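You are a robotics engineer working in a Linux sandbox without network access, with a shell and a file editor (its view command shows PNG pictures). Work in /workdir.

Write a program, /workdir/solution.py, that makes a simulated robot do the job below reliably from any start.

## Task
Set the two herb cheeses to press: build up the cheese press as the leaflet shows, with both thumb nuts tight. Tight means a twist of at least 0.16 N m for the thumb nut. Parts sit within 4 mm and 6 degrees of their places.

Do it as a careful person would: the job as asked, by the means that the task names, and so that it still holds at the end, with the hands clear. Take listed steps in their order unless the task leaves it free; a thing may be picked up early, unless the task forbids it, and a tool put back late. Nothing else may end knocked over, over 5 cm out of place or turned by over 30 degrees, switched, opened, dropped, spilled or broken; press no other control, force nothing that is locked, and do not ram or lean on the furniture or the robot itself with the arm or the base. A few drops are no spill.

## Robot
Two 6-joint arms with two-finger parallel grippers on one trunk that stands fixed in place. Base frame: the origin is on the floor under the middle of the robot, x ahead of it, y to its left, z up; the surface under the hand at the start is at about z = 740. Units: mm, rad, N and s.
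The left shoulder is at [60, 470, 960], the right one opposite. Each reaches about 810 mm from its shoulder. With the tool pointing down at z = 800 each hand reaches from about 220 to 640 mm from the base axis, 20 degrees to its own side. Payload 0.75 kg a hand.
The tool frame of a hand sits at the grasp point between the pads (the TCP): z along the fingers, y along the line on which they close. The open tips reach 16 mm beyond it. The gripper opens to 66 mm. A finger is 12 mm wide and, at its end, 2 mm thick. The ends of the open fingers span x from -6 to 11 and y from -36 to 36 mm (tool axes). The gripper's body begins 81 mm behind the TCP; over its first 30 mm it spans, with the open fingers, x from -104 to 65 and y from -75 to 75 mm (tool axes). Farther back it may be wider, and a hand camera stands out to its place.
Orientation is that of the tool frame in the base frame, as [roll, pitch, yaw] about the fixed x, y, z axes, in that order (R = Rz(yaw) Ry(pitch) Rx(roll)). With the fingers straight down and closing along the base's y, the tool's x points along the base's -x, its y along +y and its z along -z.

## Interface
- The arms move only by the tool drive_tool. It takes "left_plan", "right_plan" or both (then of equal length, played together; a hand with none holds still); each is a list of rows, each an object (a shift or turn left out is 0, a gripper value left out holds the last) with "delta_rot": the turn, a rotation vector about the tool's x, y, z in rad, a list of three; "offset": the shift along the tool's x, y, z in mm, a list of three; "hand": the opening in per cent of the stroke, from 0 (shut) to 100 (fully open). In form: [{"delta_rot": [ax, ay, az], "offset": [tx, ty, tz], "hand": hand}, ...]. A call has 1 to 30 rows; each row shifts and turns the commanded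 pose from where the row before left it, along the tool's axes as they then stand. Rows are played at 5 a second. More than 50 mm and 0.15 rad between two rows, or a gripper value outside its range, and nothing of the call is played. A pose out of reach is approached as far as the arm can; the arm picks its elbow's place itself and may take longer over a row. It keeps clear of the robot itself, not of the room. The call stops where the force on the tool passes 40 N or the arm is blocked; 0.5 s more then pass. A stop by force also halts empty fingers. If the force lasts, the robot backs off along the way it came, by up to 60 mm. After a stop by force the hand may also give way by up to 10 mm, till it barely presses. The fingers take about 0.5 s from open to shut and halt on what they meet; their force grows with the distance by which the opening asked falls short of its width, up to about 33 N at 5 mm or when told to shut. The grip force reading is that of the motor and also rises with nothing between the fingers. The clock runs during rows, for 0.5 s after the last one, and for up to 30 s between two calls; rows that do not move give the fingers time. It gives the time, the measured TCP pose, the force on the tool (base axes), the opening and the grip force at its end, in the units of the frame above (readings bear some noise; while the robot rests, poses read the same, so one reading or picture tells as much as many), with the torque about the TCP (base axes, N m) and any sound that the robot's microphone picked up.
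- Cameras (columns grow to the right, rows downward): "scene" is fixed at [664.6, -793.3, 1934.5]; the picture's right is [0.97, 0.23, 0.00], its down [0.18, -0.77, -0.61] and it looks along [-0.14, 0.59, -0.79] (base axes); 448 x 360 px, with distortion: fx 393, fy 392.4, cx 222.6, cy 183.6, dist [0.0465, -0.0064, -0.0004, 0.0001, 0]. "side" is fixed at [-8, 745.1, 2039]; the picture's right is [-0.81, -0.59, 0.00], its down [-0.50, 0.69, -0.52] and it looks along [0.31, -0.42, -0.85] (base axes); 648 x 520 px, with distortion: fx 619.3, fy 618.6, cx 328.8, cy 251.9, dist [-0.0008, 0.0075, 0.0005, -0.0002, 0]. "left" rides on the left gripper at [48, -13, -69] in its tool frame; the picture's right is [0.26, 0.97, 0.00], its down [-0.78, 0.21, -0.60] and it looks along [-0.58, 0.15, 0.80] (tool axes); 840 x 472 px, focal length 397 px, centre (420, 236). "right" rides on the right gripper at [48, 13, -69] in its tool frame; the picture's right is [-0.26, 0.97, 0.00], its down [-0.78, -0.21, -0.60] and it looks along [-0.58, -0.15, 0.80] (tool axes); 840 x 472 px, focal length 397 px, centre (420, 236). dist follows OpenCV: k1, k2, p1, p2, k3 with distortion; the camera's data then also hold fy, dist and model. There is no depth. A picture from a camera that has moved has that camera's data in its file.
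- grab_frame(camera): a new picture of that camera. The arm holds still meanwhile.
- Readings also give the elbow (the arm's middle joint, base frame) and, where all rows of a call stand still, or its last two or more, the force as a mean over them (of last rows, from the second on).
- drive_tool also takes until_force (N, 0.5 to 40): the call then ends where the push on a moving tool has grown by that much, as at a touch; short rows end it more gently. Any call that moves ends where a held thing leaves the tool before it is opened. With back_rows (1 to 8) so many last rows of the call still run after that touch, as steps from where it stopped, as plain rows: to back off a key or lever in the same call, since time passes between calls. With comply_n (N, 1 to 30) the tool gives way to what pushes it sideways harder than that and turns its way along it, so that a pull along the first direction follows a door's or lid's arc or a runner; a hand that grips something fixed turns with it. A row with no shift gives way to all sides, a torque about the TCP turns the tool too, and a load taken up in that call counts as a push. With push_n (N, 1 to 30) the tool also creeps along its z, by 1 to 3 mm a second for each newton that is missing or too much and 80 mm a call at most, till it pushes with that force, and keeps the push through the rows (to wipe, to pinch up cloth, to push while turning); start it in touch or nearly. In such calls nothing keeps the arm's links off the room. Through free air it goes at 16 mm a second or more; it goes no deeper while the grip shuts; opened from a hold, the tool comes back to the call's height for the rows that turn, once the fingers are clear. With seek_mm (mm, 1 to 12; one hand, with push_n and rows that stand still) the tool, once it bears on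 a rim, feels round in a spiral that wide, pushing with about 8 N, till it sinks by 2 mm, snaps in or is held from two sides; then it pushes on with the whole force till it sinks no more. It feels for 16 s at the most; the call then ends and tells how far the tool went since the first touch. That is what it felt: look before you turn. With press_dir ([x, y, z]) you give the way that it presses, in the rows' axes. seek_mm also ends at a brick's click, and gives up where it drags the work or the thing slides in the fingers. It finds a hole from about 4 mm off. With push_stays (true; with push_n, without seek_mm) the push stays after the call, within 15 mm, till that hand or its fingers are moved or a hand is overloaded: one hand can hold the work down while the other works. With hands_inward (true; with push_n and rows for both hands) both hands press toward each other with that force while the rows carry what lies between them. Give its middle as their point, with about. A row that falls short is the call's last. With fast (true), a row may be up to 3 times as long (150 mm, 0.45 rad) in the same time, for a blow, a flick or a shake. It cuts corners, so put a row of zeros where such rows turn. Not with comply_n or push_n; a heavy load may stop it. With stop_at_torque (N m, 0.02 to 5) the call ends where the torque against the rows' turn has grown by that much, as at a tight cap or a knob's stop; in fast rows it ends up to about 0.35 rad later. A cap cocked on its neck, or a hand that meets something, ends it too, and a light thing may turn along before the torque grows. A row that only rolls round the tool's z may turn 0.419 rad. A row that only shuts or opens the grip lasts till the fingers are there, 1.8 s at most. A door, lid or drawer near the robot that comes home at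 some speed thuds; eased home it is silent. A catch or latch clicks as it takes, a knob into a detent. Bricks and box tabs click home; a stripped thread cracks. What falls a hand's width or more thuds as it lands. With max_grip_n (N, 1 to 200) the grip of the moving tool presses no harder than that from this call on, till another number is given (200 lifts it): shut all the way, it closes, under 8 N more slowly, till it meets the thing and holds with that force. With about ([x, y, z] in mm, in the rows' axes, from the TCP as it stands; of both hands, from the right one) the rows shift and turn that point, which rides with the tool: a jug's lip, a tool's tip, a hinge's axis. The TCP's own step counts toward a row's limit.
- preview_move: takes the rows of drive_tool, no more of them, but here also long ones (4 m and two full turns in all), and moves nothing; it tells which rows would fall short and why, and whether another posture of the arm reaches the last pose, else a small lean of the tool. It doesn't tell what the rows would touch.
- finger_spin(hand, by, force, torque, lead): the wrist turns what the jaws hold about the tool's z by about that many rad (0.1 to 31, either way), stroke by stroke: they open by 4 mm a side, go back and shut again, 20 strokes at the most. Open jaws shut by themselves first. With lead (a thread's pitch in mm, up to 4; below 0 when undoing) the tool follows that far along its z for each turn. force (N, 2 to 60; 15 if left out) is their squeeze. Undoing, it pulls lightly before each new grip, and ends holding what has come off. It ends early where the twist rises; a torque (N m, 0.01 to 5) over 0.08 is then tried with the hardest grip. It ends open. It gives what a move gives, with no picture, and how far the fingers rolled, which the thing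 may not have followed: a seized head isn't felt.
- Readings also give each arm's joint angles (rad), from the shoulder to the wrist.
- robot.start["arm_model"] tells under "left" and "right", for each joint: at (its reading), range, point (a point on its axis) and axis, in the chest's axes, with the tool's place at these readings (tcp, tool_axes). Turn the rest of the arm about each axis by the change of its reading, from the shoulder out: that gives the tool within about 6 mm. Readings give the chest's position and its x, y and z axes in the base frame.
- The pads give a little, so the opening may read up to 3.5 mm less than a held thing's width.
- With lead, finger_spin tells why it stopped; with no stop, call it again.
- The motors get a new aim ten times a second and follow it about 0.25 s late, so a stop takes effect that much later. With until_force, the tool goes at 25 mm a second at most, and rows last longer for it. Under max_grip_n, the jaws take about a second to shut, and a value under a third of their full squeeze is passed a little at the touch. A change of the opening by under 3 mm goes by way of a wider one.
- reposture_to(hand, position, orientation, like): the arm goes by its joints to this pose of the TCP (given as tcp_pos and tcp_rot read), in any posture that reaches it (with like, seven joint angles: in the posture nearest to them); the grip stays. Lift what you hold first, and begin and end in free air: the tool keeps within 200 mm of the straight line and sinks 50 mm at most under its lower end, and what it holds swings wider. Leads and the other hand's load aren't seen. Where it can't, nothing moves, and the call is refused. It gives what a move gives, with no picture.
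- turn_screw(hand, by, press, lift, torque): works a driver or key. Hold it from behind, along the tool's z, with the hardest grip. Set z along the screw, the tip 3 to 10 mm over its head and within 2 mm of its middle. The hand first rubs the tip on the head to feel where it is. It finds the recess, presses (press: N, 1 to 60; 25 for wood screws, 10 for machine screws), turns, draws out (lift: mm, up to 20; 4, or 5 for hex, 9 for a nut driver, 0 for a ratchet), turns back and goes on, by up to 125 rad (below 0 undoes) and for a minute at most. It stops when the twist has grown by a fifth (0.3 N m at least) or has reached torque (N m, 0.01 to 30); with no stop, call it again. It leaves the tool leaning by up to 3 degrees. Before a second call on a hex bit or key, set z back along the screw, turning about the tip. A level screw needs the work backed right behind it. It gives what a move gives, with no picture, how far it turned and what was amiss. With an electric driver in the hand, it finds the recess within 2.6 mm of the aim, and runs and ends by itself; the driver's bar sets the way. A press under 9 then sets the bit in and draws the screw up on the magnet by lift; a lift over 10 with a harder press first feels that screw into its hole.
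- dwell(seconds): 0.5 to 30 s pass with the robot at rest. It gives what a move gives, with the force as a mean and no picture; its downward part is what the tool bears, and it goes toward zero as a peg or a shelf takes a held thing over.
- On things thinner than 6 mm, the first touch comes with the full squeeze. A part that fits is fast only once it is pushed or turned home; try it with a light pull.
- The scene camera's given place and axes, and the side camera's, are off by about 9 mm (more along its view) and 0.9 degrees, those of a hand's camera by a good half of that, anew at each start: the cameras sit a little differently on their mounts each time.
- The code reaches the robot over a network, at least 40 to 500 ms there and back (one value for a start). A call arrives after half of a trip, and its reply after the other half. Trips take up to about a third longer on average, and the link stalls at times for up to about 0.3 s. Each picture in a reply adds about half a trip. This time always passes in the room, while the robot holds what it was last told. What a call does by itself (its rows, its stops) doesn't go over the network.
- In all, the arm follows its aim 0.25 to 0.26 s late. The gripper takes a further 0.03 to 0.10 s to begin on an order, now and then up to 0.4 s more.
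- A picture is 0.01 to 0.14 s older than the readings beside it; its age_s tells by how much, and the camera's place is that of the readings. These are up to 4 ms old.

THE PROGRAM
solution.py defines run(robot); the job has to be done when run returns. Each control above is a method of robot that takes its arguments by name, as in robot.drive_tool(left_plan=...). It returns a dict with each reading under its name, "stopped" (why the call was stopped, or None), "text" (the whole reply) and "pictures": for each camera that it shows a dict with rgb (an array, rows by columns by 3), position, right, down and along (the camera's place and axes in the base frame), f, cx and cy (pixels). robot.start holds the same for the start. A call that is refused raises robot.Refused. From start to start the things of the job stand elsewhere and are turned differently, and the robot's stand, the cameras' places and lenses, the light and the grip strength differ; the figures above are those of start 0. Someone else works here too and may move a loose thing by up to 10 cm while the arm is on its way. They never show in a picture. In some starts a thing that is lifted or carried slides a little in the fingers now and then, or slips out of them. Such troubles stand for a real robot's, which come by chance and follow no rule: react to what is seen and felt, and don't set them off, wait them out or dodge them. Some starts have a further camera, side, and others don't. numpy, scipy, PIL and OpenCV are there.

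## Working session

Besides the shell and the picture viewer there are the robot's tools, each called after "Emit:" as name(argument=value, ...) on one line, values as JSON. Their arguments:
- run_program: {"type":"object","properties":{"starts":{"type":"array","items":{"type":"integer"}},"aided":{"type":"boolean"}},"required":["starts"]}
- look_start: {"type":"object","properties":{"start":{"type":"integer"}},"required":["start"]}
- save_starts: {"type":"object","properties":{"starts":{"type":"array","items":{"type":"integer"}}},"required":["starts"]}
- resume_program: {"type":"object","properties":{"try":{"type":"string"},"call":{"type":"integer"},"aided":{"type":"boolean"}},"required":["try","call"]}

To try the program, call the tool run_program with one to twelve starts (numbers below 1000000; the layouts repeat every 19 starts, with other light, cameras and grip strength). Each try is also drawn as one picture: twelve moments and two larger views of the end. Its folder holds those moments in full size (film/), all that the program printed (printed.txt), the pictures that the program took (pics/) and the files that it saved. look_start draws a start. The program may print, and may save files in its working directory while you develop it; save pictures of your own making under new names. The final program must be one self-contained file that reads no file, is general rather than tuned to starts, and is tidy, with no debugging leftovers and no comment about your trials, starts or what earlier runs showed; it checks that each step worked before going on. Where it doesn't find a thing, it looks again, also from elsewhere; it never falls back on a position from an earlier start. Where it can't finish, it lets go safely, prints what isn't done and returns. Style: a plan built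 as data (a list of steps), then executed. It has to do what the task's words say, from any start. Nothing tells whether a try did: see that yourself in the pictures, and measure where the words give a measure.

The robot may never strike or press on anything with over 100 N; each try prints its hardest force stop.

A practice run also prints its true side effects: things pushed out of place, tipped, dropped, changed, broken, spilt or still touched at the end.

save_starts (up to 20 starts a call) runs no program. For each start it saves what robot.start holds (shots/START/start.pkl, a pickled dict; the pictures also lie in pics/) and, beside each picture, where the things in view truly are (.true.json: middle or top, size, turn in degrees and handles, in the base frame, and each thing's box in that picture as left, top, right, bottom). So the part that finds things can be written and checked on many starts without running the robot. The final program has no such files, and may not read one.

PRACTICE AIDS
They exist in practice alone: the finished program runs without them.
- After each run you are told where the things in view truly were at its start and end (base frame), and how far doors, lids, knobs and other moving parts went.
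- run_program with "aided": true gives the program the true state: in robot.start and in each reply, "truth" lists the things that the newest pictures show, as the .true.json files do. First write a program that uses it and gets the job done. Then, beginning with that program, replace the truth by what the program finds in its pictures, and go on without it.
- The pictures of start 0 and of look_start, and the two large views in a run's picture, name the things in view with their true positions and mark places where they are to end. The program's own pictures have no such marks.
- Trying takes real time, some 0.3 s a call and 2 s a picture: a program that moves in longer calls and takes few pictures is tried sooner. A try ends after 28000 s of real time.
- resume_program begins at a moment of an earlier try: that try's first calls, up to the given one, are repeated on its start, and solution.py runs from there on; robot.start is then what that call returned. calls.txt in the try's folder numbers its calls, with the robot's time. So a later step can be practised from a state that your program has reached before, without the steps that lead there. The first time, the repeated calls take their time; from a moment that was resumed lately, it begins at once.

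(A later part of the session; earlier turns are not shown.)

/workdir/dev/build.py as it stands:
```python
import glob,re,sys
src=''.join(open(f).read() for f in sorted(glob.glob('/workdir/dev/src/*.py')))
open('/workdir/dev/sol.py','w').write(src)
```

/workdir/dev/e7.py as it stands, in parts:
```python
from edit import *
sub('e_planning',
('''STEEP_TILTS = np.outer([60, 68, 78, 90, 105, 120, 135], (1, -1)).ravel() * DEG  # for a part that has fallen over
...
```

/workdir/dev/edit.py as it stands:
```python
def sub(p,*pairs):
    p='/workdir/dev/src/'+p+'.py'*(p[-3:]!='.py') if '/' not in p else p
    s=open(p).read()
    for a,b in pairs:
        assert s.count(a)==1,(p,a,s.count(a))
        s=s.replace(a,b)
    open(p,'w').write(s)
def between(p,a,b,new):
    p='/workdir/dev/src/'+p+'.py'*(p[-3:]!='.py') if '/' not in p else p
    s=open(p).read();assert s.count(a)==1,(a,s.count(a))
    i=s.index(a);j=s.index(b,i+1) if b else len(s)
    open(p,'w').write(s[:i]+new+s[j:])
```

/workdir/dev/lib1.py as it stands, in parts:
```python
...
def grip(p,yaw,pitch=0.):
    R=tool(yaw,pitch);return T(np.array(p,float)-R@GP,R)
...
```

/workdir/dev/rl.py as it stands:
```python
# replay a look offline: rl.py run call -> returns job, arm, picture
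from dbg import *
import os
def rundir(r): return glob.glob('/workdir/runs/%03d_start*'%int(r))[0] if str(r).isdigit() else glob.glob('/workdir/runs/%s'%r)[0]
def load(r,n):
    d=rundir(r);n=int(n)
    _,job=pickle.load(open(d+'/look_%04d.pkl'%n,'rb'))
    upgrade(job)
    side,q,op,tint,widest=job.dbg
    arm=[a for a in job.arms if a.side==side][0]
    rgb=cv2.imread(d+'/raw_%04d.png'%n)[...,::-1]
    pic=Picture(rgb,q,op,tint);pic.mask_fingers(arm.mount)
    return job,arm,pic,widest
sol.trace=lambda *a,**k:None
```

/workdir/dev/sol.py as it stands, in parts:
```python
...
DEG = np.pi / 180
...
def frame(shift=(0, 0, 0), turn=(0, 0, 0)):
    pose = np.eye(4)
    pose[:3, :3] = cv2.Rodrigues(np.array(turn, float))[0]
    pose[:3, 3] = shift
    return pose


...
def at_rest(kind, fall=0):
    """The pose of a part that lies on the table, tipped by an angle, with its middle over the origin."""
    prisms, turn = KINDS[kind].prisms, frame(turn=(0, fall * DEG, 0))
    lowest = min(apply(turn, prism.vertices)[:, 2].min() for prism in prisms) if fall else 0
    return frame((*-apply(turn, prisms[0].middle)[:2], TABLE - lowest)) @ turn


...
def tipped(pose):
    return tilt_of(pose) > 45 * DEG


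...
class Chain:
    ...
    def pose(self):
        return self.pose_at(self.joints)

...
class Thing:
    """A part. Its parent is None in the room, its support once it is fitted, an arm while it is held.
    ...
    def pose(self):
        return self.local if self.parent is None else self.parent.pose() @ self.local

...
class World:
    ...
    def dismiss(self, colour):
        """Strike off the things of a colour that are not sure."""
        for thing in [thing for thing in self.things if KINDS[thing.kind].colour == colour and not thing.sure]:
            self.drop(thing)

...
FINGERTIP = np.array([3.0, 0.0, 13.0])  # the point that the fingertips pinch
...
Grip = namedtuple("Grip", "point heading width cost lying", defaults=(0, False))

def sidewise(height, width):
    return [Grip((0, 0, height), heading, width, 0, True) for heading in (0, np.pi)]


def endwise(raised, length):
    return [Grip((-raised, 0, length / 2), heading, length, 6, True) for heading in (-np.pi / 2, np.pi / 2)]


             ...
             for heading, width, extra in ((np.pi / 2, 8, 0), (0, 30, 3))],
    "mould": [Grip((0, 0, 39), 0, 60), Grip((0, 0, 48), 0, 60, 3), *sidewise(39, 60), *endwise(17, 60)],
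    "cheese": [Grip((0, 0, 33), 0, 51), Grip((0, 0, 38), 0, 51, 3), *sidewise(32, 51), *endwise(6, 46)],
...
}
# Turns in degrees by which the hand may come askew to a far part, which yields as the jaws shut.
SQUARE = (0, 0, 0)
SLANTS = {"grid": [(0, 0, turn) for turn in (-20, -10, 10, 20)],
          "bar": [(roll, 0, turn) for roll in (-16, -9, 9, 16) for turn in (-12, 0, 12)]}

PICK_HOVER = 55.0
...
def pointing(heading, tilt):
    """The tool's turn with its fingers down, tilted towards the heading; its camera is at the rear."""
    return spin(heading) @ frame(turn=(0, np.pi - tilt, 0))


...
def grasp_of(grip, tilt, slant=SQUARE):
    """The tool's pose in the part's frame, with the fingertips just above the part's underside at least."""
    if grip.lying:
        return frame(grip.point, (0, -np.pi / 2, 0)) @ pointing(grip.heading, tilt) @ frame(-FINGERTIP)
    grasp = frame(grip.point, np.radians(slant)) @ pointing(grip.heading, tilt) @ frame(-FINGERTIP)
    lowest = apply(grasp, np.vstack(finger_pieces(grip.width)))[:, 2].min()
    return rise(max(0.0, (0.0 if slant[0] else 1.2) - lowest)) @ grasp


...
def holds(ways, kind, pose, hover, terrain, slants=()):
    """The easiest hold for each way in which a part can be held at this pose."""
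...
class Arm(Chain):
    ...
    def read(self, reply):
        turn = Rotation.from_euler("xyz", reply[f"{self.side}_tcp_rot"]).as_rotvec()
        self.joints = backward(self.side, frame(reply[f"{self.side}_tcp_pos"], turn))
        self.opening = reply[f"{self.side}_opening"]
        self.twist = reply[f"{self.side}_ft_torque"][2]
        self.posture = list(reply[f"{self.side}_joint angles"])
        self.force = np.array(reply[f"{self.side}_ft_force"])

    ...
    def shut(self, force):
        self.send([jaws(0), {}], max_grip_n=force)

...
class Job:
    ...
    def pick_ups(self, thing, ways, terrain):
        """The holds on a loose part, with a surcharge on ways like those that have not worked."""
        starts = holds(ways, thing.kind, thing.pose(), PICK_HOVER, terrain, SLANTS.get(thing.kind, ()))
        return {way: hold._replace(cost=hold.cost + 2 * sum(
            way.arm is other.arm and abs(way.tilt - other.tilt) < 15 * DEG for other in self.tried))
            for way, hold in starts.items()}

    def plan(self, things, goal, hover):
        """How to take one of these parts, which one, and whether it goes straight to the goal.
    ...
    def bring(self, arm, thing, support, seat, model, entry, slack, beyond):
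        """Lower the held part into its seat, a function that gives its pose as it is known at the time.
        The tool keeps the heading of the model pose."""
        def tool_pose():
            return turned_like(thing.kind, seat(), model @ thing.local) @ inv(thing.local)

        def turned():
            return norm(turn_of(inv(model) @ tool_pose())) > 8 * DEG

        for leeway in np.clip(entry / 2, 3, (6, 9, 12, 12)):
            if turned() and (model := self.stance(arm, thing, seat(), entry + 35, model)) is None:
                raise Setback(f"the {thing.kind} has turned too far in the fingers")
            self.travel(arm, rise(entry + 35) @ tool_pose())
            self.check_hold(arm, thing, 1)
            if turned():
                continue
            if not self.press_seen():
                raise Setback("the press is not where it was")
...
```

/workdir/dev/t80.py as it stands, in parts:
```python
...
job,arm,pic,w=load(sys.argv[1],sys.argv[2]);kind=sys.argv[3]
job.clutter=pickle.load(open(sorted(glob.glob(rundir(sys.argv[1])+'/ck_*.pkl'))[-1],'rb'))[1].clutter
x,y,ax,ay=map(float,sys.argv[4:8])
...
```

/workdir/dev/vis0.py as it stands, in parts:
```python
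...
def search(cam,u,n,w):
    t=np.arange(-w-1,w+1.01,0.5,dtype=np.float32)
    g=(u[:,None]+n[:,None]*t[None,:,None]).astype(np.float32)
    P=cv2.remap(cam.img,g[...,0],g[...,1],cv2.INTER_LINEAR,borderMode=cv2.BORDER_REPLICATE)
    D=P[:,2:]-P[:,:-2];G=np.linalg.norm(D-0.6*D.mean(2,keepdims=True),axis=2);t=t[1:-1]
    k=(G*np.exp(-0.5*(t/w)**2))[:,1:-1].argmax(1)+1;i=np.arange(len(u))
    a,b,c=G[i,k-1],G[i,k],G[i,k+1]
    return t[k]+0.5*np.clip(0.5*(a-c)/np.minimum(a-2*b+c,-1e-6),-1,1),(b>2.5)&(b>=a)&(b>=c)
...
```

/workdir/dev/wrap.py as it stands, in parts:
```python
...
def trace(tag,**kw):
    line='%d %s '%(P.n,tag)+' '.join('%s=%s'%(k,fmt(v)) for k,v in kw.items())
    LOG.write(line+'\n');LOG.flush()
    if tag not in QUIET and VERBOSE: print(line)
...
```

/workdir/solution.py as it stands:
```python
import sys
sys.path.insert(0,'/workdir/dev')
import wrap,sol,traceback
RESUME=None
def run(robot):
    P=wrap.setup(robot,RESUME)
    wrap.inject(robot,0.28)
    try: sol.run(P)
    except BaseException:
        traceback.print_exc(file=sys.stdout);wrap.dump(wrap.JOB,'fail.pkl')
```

View /workdir/view/a.png

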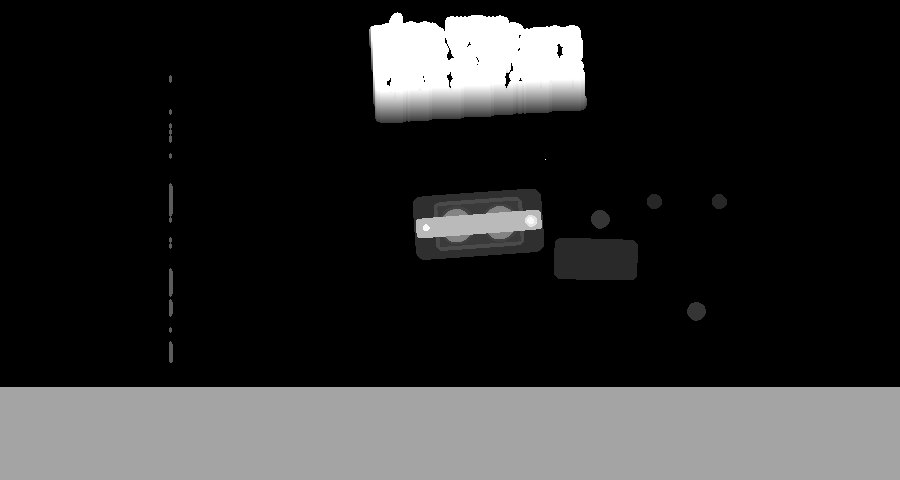

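```bash
cd /workdir/dev; export OMP_NUM_THREADS=1; cat > /tmp/gm.py <<'E'
import glob,re,numpy as np,sys
for d in sorted(glob.glob('/workdir/runs/03[0-8]_start*')):
    try: L=open(d+'/trace.txt').read().splitlines()
    except: continue
    step='';G={}
    for l in L:
        w=l.split()
        if len(w)<2: continue
        if w[1]=='step': step=l.split('name=')[1].split(' t=')[0]
        if w[1]=='guess':
            m=re.search(r'at=\[(.*?)\] axis=\[(.*?)\] sighting=\((.*?)\) gain=(\S+)',l)
            if m: G.setdefault((int(w[0]),step),[]).append([np.array(x.split(),float) for x in m.groups()])
    for (n,step),gs in G.items():
        ok=[g for g in gs if g[2][0]>.8 and g[2][1]>.45 and g[2][3]>.55 and g[2][4]>15 and g[3][0]>0]
        if len(ok)<2: continue
        best=max(ok,key=lambda g:g[2][4])
        if 'mould' not in step and 'nut' not in step and 'follower' not in step: continue
        riv=[g for g in ok if g[1]@best[1]<.7]
        if riv:
            r=max(riv,key=lambda g:g[2][4])
            print(d[-11:],n,step,'best',best[0].round(),best[1],best[2][[0,1,4]],'rival',r[1],r[2][[0,1,4]])
E
python /tmp/gm.py; sed -n 306,388p src/d_world.py
```

```text
035_start33 193 fit the first mould best [496. -57. 791.] [0. 0. 1.] [  3.51   0.68 208.55] rival [-0.01  0.   -1.  ] [  3.29   0.89 129.8 ]
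035_start34 238 fit the second mould best [581. 352. 770.] [-0.01  0.01  1.  ] [  2.21   0.81 156.85] rival [-0. -0. -1.] [ 2.26  0.89 92.6 ]
035_start34 245 fit the second mould best [581. 352. 770.] [-0.  0.  1.] [  3.     0.77 202.55] rival [-0. -0. -1.] [ 3.    0.82 98.  ]
035_start34 302 fit the second mould best [362.  48. 791.] [-0. -0.  1.] [  3.25   0.6  160.35] rival [-0.  0. -1.] [ 2.83  0.71 78.2 ]
035_start35 286 fit the second mould best [488. -94. 792.] [-0.    0.01  1.  ] [  2.81   0.67 170.5 ] rival [-0.01  0.01 -1.  ] [  2.45   0.86 102.6 ]
035_start35 441 fit the first follower best [ 404. -109.  819.] [-0. -0.  1.] [ 3.48  0.66 87.4 ] rival [ 0.33  0.4  -0.86] [ 1.96  0.57 16.6 ]
035_start36 207 fit the first mould best [420.  66. 792.] [-0. -0.  1.] [  3.15   0.65 176.3 ] rival [-0.01  0.01 -1.  ] [  2.74   0.83 101.6 ]
035_start36 260 fit the second mould best [378. 141. 792.] [ 0.   -0.01  1.  ] [  2.86   0.6  145.75] rival [-0.    0.01 -1.  ] [ 2.42  0.68 62.8 ]
035_start36 518 fit the second follower best [379. 141. 818.] [-0.  0.  1.] [ 2.67  0.66 77.  ] rival [ 0.42 -0.11 -0.9 ] [ 1.64  0.54 17.2 ]
036_start37 457 fit the second follower best [369. 127. 818.] [-0.  0.  1.] [ 3.1   0.65 97.8 ] rival [-0.18 -0.31 -0.93] [ 1.96  0.52 19.4 ]
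036_start44 257 fit the second mould best [452. -13. 791.] [-0.  0.  1.] [  3.65   0.81 267.75] rival [-0.03  0.02 -1.  ] [  3.45   0.94 138.6 ]
036_start48 227 fit the first mould best [404. -54. 791.] [-0.01  0.    1.  ] [  3.36   0.63 185.35] rival [-0.01  0.01 -1.  ] [  2.94   0.81 121.2 ]
036_start48 279 fit the second mould best [318. -52. 791.] [-0.   -0.01  1.  ] [  3.48   0.63 181.95] rival [ 0.  0. -1.] [ 3.24  0.75 92.2 ]
037_start49 226 fit the first mould best [509. 341. 769.] [0.01 0.   1.  ] [  2.3    0.91 186.75] rival [-0.  0. -1.] [ 2.26  0.96 85.2 ]
037_start49 234 fit the first mould best [509. 341. 769.] [-0.  0.  1.] [  3.     0.89 251.65] rival [-0.  0. -1.] [  3.     0.92 118.8 ]
037_start50 295 fit the second mould best [451. 191. 770.] [-0.01  0.    1.  ] [  3.     0.88 248.45] rival [ 0. -0. -1.] [  3.     0.94 131.6 ]
037_start50 352 fit the second mould best [502.   4. 791.] [-0.01  0.    1.  ] [  3.46   0.86 291.45] rival [-0.    0.01 -1.  ] [  3.18   0.97 148.6 ]
037_start52 232 fit the first mould best [497. -62. 791.] [0. 0. 1.] [  3.51   0.75 241.55] rival [-0.01  0.01 -1.  ] [  3.36   0.88 130.  ]
037_start54 252 fit the first mould best [ 403. -118.  791.] [-0.    0.01  1.  ] [  3.42   0.7  212.15] rival [-0.01  0.   -1.  ] [  3.07   0.87 119.4 ]
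037_start55 241 fit the second mould best [377. 142. 792.] [0.01 0.   1.  ] [  2.8    0.76 206.1 ] rival [-0.01  0.   -1.  ] [ 2.36  0.85 92.  ]
037_start56 193 fit the first mould best [425.  64. 791.] [ 0. -0.  1.] [  3.31   0.61 168.8 ] rival [-0.01  0.   -1.  ] [ 2.9   0.75 90.6 ]
037_start56 250 fit the second mould best [368. 127. 792.] [ 0.   -0.01  1.  ] [  2.97   0.61 155.95] rival [-0. -0. -1.] [ 2.53  0.65 59.4 ]
037_start59 199 fit the first mould best [373. -67. 792.] [-0. -0.  1.] [  3.     0.75 213.2 ] rival [ 0. -0. -1.] [ 2.53  0.82 93.6 ]
038_start60 276 fit the second mould best [487. 192. 770.] [-0.33  0.94 -0.  ] [  2.85   0.84 183.85] rival [ 0.33 -0.94  0.  ] [  2.88   0.91 152.8 ]
038_start60 488 fit the first follower best [ 392. -125.  819.] [0.02 0.01 1.  ] [ 3.37  0.61 70.  ] rival [ 0.17  0.45 -0.88] [ 1.88  0.61 32.8 ]
038_start66 997 fit the second nut best [ 332. -262.  746.] [-0.  0. -1.] [ 1.76  0.73 40.6 ] rival [-0.02 -0.02  1.  ] [ 1.14  0.67 29.2 ]
038_start66 1004 fit the second nut best [ 332. -262.  746.] [ 0.  0. -1.] [ 3.    0.62 46.6 ] rival [0. 0. 1.] [ 1.92  0.64 43.9 ]
038_start67 313 fit the second mould best [286.  88. 770.] [-1.    0.08  0.  ] [  3.     0.77 163.5 ] rival [ 1.   -0.08  0.  ] [  3.     0.85 155.95]
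038_start69 370 fit the second mould best [426. 124. 769.] [ 0. -0.  1.] [  1.87   0.81 116.75] rival [-0.08  0.02 -1.  ] [ 1.83  0.74 40.2 ]
038_start69 377 fit the second mould best [426. 124. 770.] [-0.  0.  1.] [  3.     0.83 209.3 ] rival [-0.  0. -1.] [  3.     0.89 100.4 ]
038_start69 439 fit the second mould best [502.   6. 792.] [-0.01 -0.01  1.  ] [  3.15   0.72 215.3 ] rival [-0. -0. -1.] [  2.69   0.82 109.8 ]
038_start70 995 fit the second nut best [ 555. -532.  752.] [-0. -0.  1.] [ 1.93  0.76 63.1 ] rival [-0.05  0.05 -1.  ] [ 3.    0.48 16.2 ]
038_start73 234 fit the first mould best [561. 143. 770.] [-0.67  0.74  0.  ] [  2.79   0.83 179.  ] rival [ 0.66 -0.75  0.01] [  2.83   0.94 156.2 ]
038_start75 261 fit the second mould best [510. 213. 770.] [ 0.26 -0.97  0.  ] [  3.     0.86 157.  ] rival [-0.27  0.96  0.03] [  3.     0.68 121.55]
038_start75 943 fit the second nut best [361. -49. 752.] [-0. -0.  1.] [ 2.01  0.85 80.1 ] rival [-0.65  0.43  0.62] [ 2.01  0.47 16.  ]
        shown = []
        for thing in self.things:
            local = apply(inv(camera) @ thing.pose(), thing.vertices()[::4])
            inside = (abs(pixels_of(local) - CENTRE) < SIZE / 2).all(1) & (local[:, 2] > 10)
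            if inside.any() and local[inside, 2].min() < 750:
                shown.append(thing)
        return shown

    def outlines(self, camera, picture):
        """For each thing in view: its visible edge points and normals in its own frame, their roles,
        and the share of its outline that they make up."""
        shown, eye = self.in_view(camera), camera[:3, 3]
        bodies = [(index, thing.pose(), prism) for index, thing in enumerate(shown) for prism in thing.prisms]
        pieces, masks = [], {colour: np.zeros_like(picture.labels) for colour in COLOURS}
        for index, pose, prism in bodies:
            paint(masks[KINDS[shown[index].kind].colour], apply(inv(camera) @ pose, prism.vertices), 1)
        for number, (index, pose, prism) in enumerate(bodies):
            points, normals, outer = prism.edges(apply(inv(pose), eye))
            placed = apply(pose, points)
            pixels, across, _ = in_picture(camera, placed, normals @ pose[:3, :3].T)
            backed = lookup(masks[KINDS[shown[index].kind].colour], pixels + 4 * across)
            roles = np.where(outer, np.where(backed, BACKED, OUTER), BORE)
            if prism.role is not None:
                roles[:] = prism.role
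            pieces.append(np.c_[points, normals, placed, roles, np.tile((index, number), (len(points), 1)),
                                lookup(picture.labels, pixels) != LABEL["unseen"]][thinned(pixels, 3.5)])
        if not pieces:
            return {}
        table = np.vstack(pieces)
        placed, roles, owners, numbers, visible = table[:, 6:9], *table[:, 9:12].T, table[:, 12] > 0
        for number, (_, pose, prism) in enumerate(bodies):
            tested = visible & (numbers != number)
            visible[tested] = ~prism.hides(apply(inv(pose), eye), apply(inv(pose), placed[tested]))
        outlines = {}
        for index, thing in enumerate(shown):
            own = visible & (owners == index)
            if (own & (roles > FAINT)).sum() > 5 or own.sum() > 20:
                share = visible[(owners == index) & (roles > FAINT)].mean()
                outlines[thing] = table[own, :3], table[own, 3:6], roles[own], share
        return outlines

    def measure(self, arm, picture, outlines, window):
        """How far the picture's edges lie from the outlines, and how that changes with the state."""
        owners = np.repeat(np.arange(len(outlines)), [len(outline[2]) for outline in outlines.values()])
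        poses = np.array([thing.pose() for thing in outlines])[owners]
        points, normals, roles = (np.concatenate(column) for column in list(zip(*outlines.values()))[:3])
        points = np.einsum("nij,nj->ni", poses[:, :3, :3], points) + poses[:, :3, 3]
        pixels, across, gradients = in_picture(arm.camera(), points, np.einsum("nij,nj->ni", poses[:, :3, :3], normals))
        slopes = np.zeros((len(points), len(self.covariance)))
        slopes[:, self.block(arm)] = arm.slopes(points, gradients)
        for index, member in enumerate(outlines):
            own = owners == index
            while isinstance(member, Thing):
                axes = np.eye(3) if member.parent is None else member.parent.pose()[:3, :3]
                slopes[own, self.block(member)] = motion_slopes(points[own], gradients[own], member.pose()[:3, 3], axes)
                member = member.parent
            if member is arm:
                slopes[own, self.block(arm)] = 0
        gains = norm(gradients, axis=1)
        leeway = np.hypot(1.2, 0.3 * gains).clip(max=3)
        windows = np.maximum(np.minimum(3 * np.sqrt(((slopes @ self.covariance) * slopes).sum(1)) + 1, window), leeway + 0.7)
        colours, wide = np.array([LABEL[KINDS[thing.kind].colour] for thing in outlines])[owners], windows > 6
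        offsets, found = picture.sharp_edges(pixels, across, np.minimum(windows, 6), 1 * (roles == BORE) - (roles == LIT),
                                             np.where(roles == OUTER, colours, -1))
        if wide.any():
            offsets[wide], found[wide] = picture.colour_edges(pixels[wide], across[wide], windows[wide], colours[wide])
            found &= ~wide | (roles == OUTER)
        hits = found & (abs(offsets) < leeway)
        inside, outside = (lookup(picture.labels, pixels + sign * (leeway[:, None] + 1.3) * across) == colours
                           for sign in (-1, 1))
        biases = np.zeros((len(points), len(outlines), 3))
        biases[np.arange(len(points)), owners] = np.c_[1.5 * (roles != BORE), across] * np.hypot(0.2, 0.08 * gains)[:, None]
        for index, (thing, outline) in enumerate(outlines.items()):
            solid, outer = (owners == index) & (roles > FAINT), (owners == index) & (roles > BORE)
            ends = hits[owners == index][(outline[2] > FAINT) & (abs(outline[1][:, 0]) > 0.1)]
            oblong_part = KINDS[thing.kind].turns and not thing.pinned  # its sides fit even if it has moved along them
            sharp = 1.7 * ends.mean() if oblong_part and len(ends) > 11 else 1
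            thing.sighting = UNSEEN if not outer.any() else Sighting(
                outline[3], min(hits[solid].mean(), sharp), inside[outer].mean(),
                (inside & (~outside | (roles < OUTER)))[outer].mean(),
                (hits - np.where(roles == BORE, 0.15, 0.6))[solid].sum() + (inside[outer] - 0.8).sum())
        self.dbg = owners, roles, offsets, found, gradients, points  #dbg
        return np.c_[slopes, biases.reshape(len(points), -1)][found], offsets[found]
```

```bash
cd /workdir/dev; export OMP_NUM_THREADS=1; rm -rf src_bak9; cp -r src src_bak9; cat > /tmp/e1.py <<'E'
import sys
sys.path.insert(0,'/workdir/dev')
from edit import *
sub('g_job',("np.clip(entry / 2, 3, (6, 9, 12, 12))","np.clip(entry / 2, 1.8, (6, 9, 12, 12))"),
 ("""        starts = holds(ways, thing.kind, thing.pose(), PICK_HOVER, terrain, SLANTS.get(thing.kind, ()))
""","""        slants = SWIVELS if tipped(thing.pose()) else SLANTS.get(thing.kind, ())
        starts = holds(ways, thing.kind, thing.pose(), PICK_HOVER, terrain, slants)
"""))
sub('e_planning',
 ("""# Turns in degrees by which the hand may come askew to a far part, which yields as the jaws shut.
SQUARE = (0, 0, 0)
SLANTS = {"grid": [(0, 0, turn) for turn in (-20, -10, 10, 20)],
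          "bar": [(roll, 0, turn) for roll in (-16, -9, 9, 16) for turn in (-12, 0, 12)]}
""","""# Turns in degrees by which the hand may come askew to a far or fallen part, which yields as the jaws shut.
SQUARE, SWIVELS = (0, 0, 0), [(0, 0, turn) for turn in (-20, -10, 10, 20)]
SLANTS = {"grid": SWIVELS, "bar": [(roll, 0, turn) for roll in (-16, -9, 9, 16) for turn in (-12, 0, 12)]}
"""),
 ("""        return frame(grip.point, (0, -np.pi / 2, 0)) @ pointing(grip.heading, tilt) @ frame(-FINGERTIP)
""","""        return frame(grip.point, (0, -np.pi / 2, 0)) @ pointing(grip.heading + slant[2] * DEG, tilt) @ frame(-FINGERTIP)
"""),
 ("""*sidewise(39, 60), *endwise(17, 60)],""","""*sidewise(39, 60), *sidewise(18, 60, 3),
              *endwise(17, 60)],"""),
 ("""def sidewise(height, width):
    return [Grip((0, 0, height), heading, width, 0, True)""","""def sidewise(height, width, cost=0):
    return [Grip((0, 0, height), heading, width, cost, True)"""))
E
python /tmp/e1.py; python build.py; grep -v -E " (lower|lift|held|hover|truth|guess|slide|stroke|wring) " /workdir/runs/038_start67/trace.txt | tail -22 | cut -c1-230;  ls /workdir/runs/038_start67 | grep -E "look_0[34]" | tr '\n' ' '
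```

```text
304 SETBACK why=INJECTED drop of the mould
313 examined spot=[245.06 92.21 750.00] found=[285.79 88.50 769.65] axis=[-1.00 0.08 0.00]
313 plan arm=left cost=3.02 direct=False tilt=-12.00 slant=(0 0 0) at=[315.69 86.08 769.55] lie=89.82
332 down short=-0.49
333 shut opening=58.60
345 set level=True
350 plan arm=left cost=14.96 direct=True tilt=-44.00 slant=(0 0 0) at=[291.53 85.22 769.72] lie=90.15
370 down short=-1.00
371 shut opening=58.10
388 placed short=-3.09 error=[-0.84 -0.79 -3.03] tilt=0.85
400 seat sighting=(1.17 0.42 0.99 0.99 24.15) error=[1.09 0.14 -1.35] home=[44.08 0.80 21.73]
404 doubt hoped=(2.67 0.44 1.00 1.00 64.55) rival=(2.34 0.88 1.00 1.00 99.60) error=[0.97 0.32 58.31]
404 SETBACK why=the mould sits askew
404 SETBACK why=no arm can bring the mould to its place
411 examined spot=[317.92 -50.67 750.00] found=[317.79 -50.61 790.82] axis=[-0.01 0.00 -1.00]
411 SETBACK why=no arm can bring the mould to its place
418 examined spot=[317.79 -50.61 750.00] found=[317.85 -50.63 790.70] axis=[-0.00 0.00 -1.00]
418 SETBACK why=no arm can bring the mould to its place
425 examined spot=[317.85 -50.63 750.00] found=[317.91 -50.66 790.62] axis=[-0.00 0.00 -1.00]
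425 SETBACK why=no arm can bring the mould to its place
432 examined spot=[317.91 -50.66 750.00] found=[317.73 -50.64 790.78] axis=[-0.00 0.00 -1.00]
432 SETBACK why=no arm can bring the mould to its place
look_0308.pkl look_0310.pkl look_0313.pkl look_0316.pkl look_0322.pkl look_0337.pkl look_0350.pkl look_0354.pkl look_0361.pkl look_0375.pkl look_0379.pkl look_0388.pkl look_0398.pkl look_0400.pkl look_0402.pkl look_0404.pkl look_0406.pkl look_0408.pkl look_0411.pkl look_0413.pkl look_0415.pkl look_0418.pkl look_0420.pkl look_0422.pkl look_0425.pkl look_0427.pkl look_0429.pkl look_0432.pkl 
```

```bash
cd /workdir/dev; export OMP_NUM_THREADS=1; cat > t81.py <<'E'
# t81.py run call kind x y z fall heading gx gy gz: plan for a part in some pose
from rl import *
import sys,time
job,arm,pic,w=load(sys.argv[1],sys.argv[2]);kind=sys.argv[3]
job.clutter=pickle.load(open(sorted(glob.glob(rundir(sys.argv[1])+'/ck_*.pkl'))[-1],'rb'))[1].clutter
x,y,z,fall,heading,gx,gy,gz,entry=map(float,sys.argv[4:13])
job.world.dismiss(KINDS[kind].colour)
t=Thing(kind);job.world.put(t,frame((x,y,z),(0,0,heading*DEG))@at_rest(kind,fall),SEATED)
goal=job.parts['base'].pose()@frame((gx,gy,gz))
for k in range(4):
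    t0=time.time()
    tr,th,direct=job.plan([t],goal,entry+35)
    print(tr.arm.side,round(tr.cost,1),tr.grip,round(tr.tilt/DEG),tr.slant,direct,tr.goal[:3,3].round(),tr.goal[:3,2].round(2),round(time.time()-t0,1))
    if direct: break
    job.world.put(t,tr.goal,SEATED)
E
timeout 300 python t81.py 038_start67 411 mould 317.8 -50.6 21 180 0 43 0 22 7; timeout 300 python t81.py 038_start64 831 spring 639 -191.5 0 90 15 105 0 130 51;  timeout 300 python t81.py 038_start69 685 cheese 696.8 -12.4 0 90 86 43 0 59 23 2>&1 | tail -1
```

```text
left 21.6 Grip(point=(0, 0, 18), heading=0, width=60, cost=3, lying=True) 31 (0, 0, 0) False [290.  90. 770.] [1. 0. 0.] 14.1
left 16.0 Grip(point=(0, 0, 48), heading=0, width=60, cost=3, lying=False) 49 (0, 0, 0) True [319. -50. 761.] [-0.  0.  1.] 17.4
right 27.7 Grip(point=(0, 0, 14), heading=0, width=17.4, cost=0, lying=False) -54 (0, 0, -10) True [503.  47. 870.] [-0.  0.  1.] 9.3
sol.Setback: no arm can bring the cheese to its place
```

```bash
cd /workdir/dev; python final.py; grep -c dbg ../solution.py; head -30 ../solution.py
```

```text
undefined []
2295 lines, longest 125
0
"""Build up the cheese press with two arms and their hand cameras.

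The parts are found by fitting their outlines to the pictures. The same fit calibrates the
arms, so that a part in the fingers can be lined up with its place. PLAN lists the steps.
Lengths are in mm and angles in rad; a pose is a 4 x 4 matrix.
"""
import functools
import itertools
from collections import namedtuple

import cv2
import numpy as np
from numpy.linalg import inv, norm
from scipy.linalg import block_diag
from scipy.spatial import ConvexHull
from scipy.spatial.transform import Rotation

TABLE = 740.0
WORK_AREA = np.array([[195.0, -780.0], [860.0, 780.0]])
DEG = np.pi / 180
UP = np.array([0.0, 0.0, 1.0])


class Setback(Exception):
    """A step did not come out as it should."""


# ---------------------------------------------------------------------------- geometry

def frame(shift=(0, 0, 0), turn=(0, 0, 0)):
```

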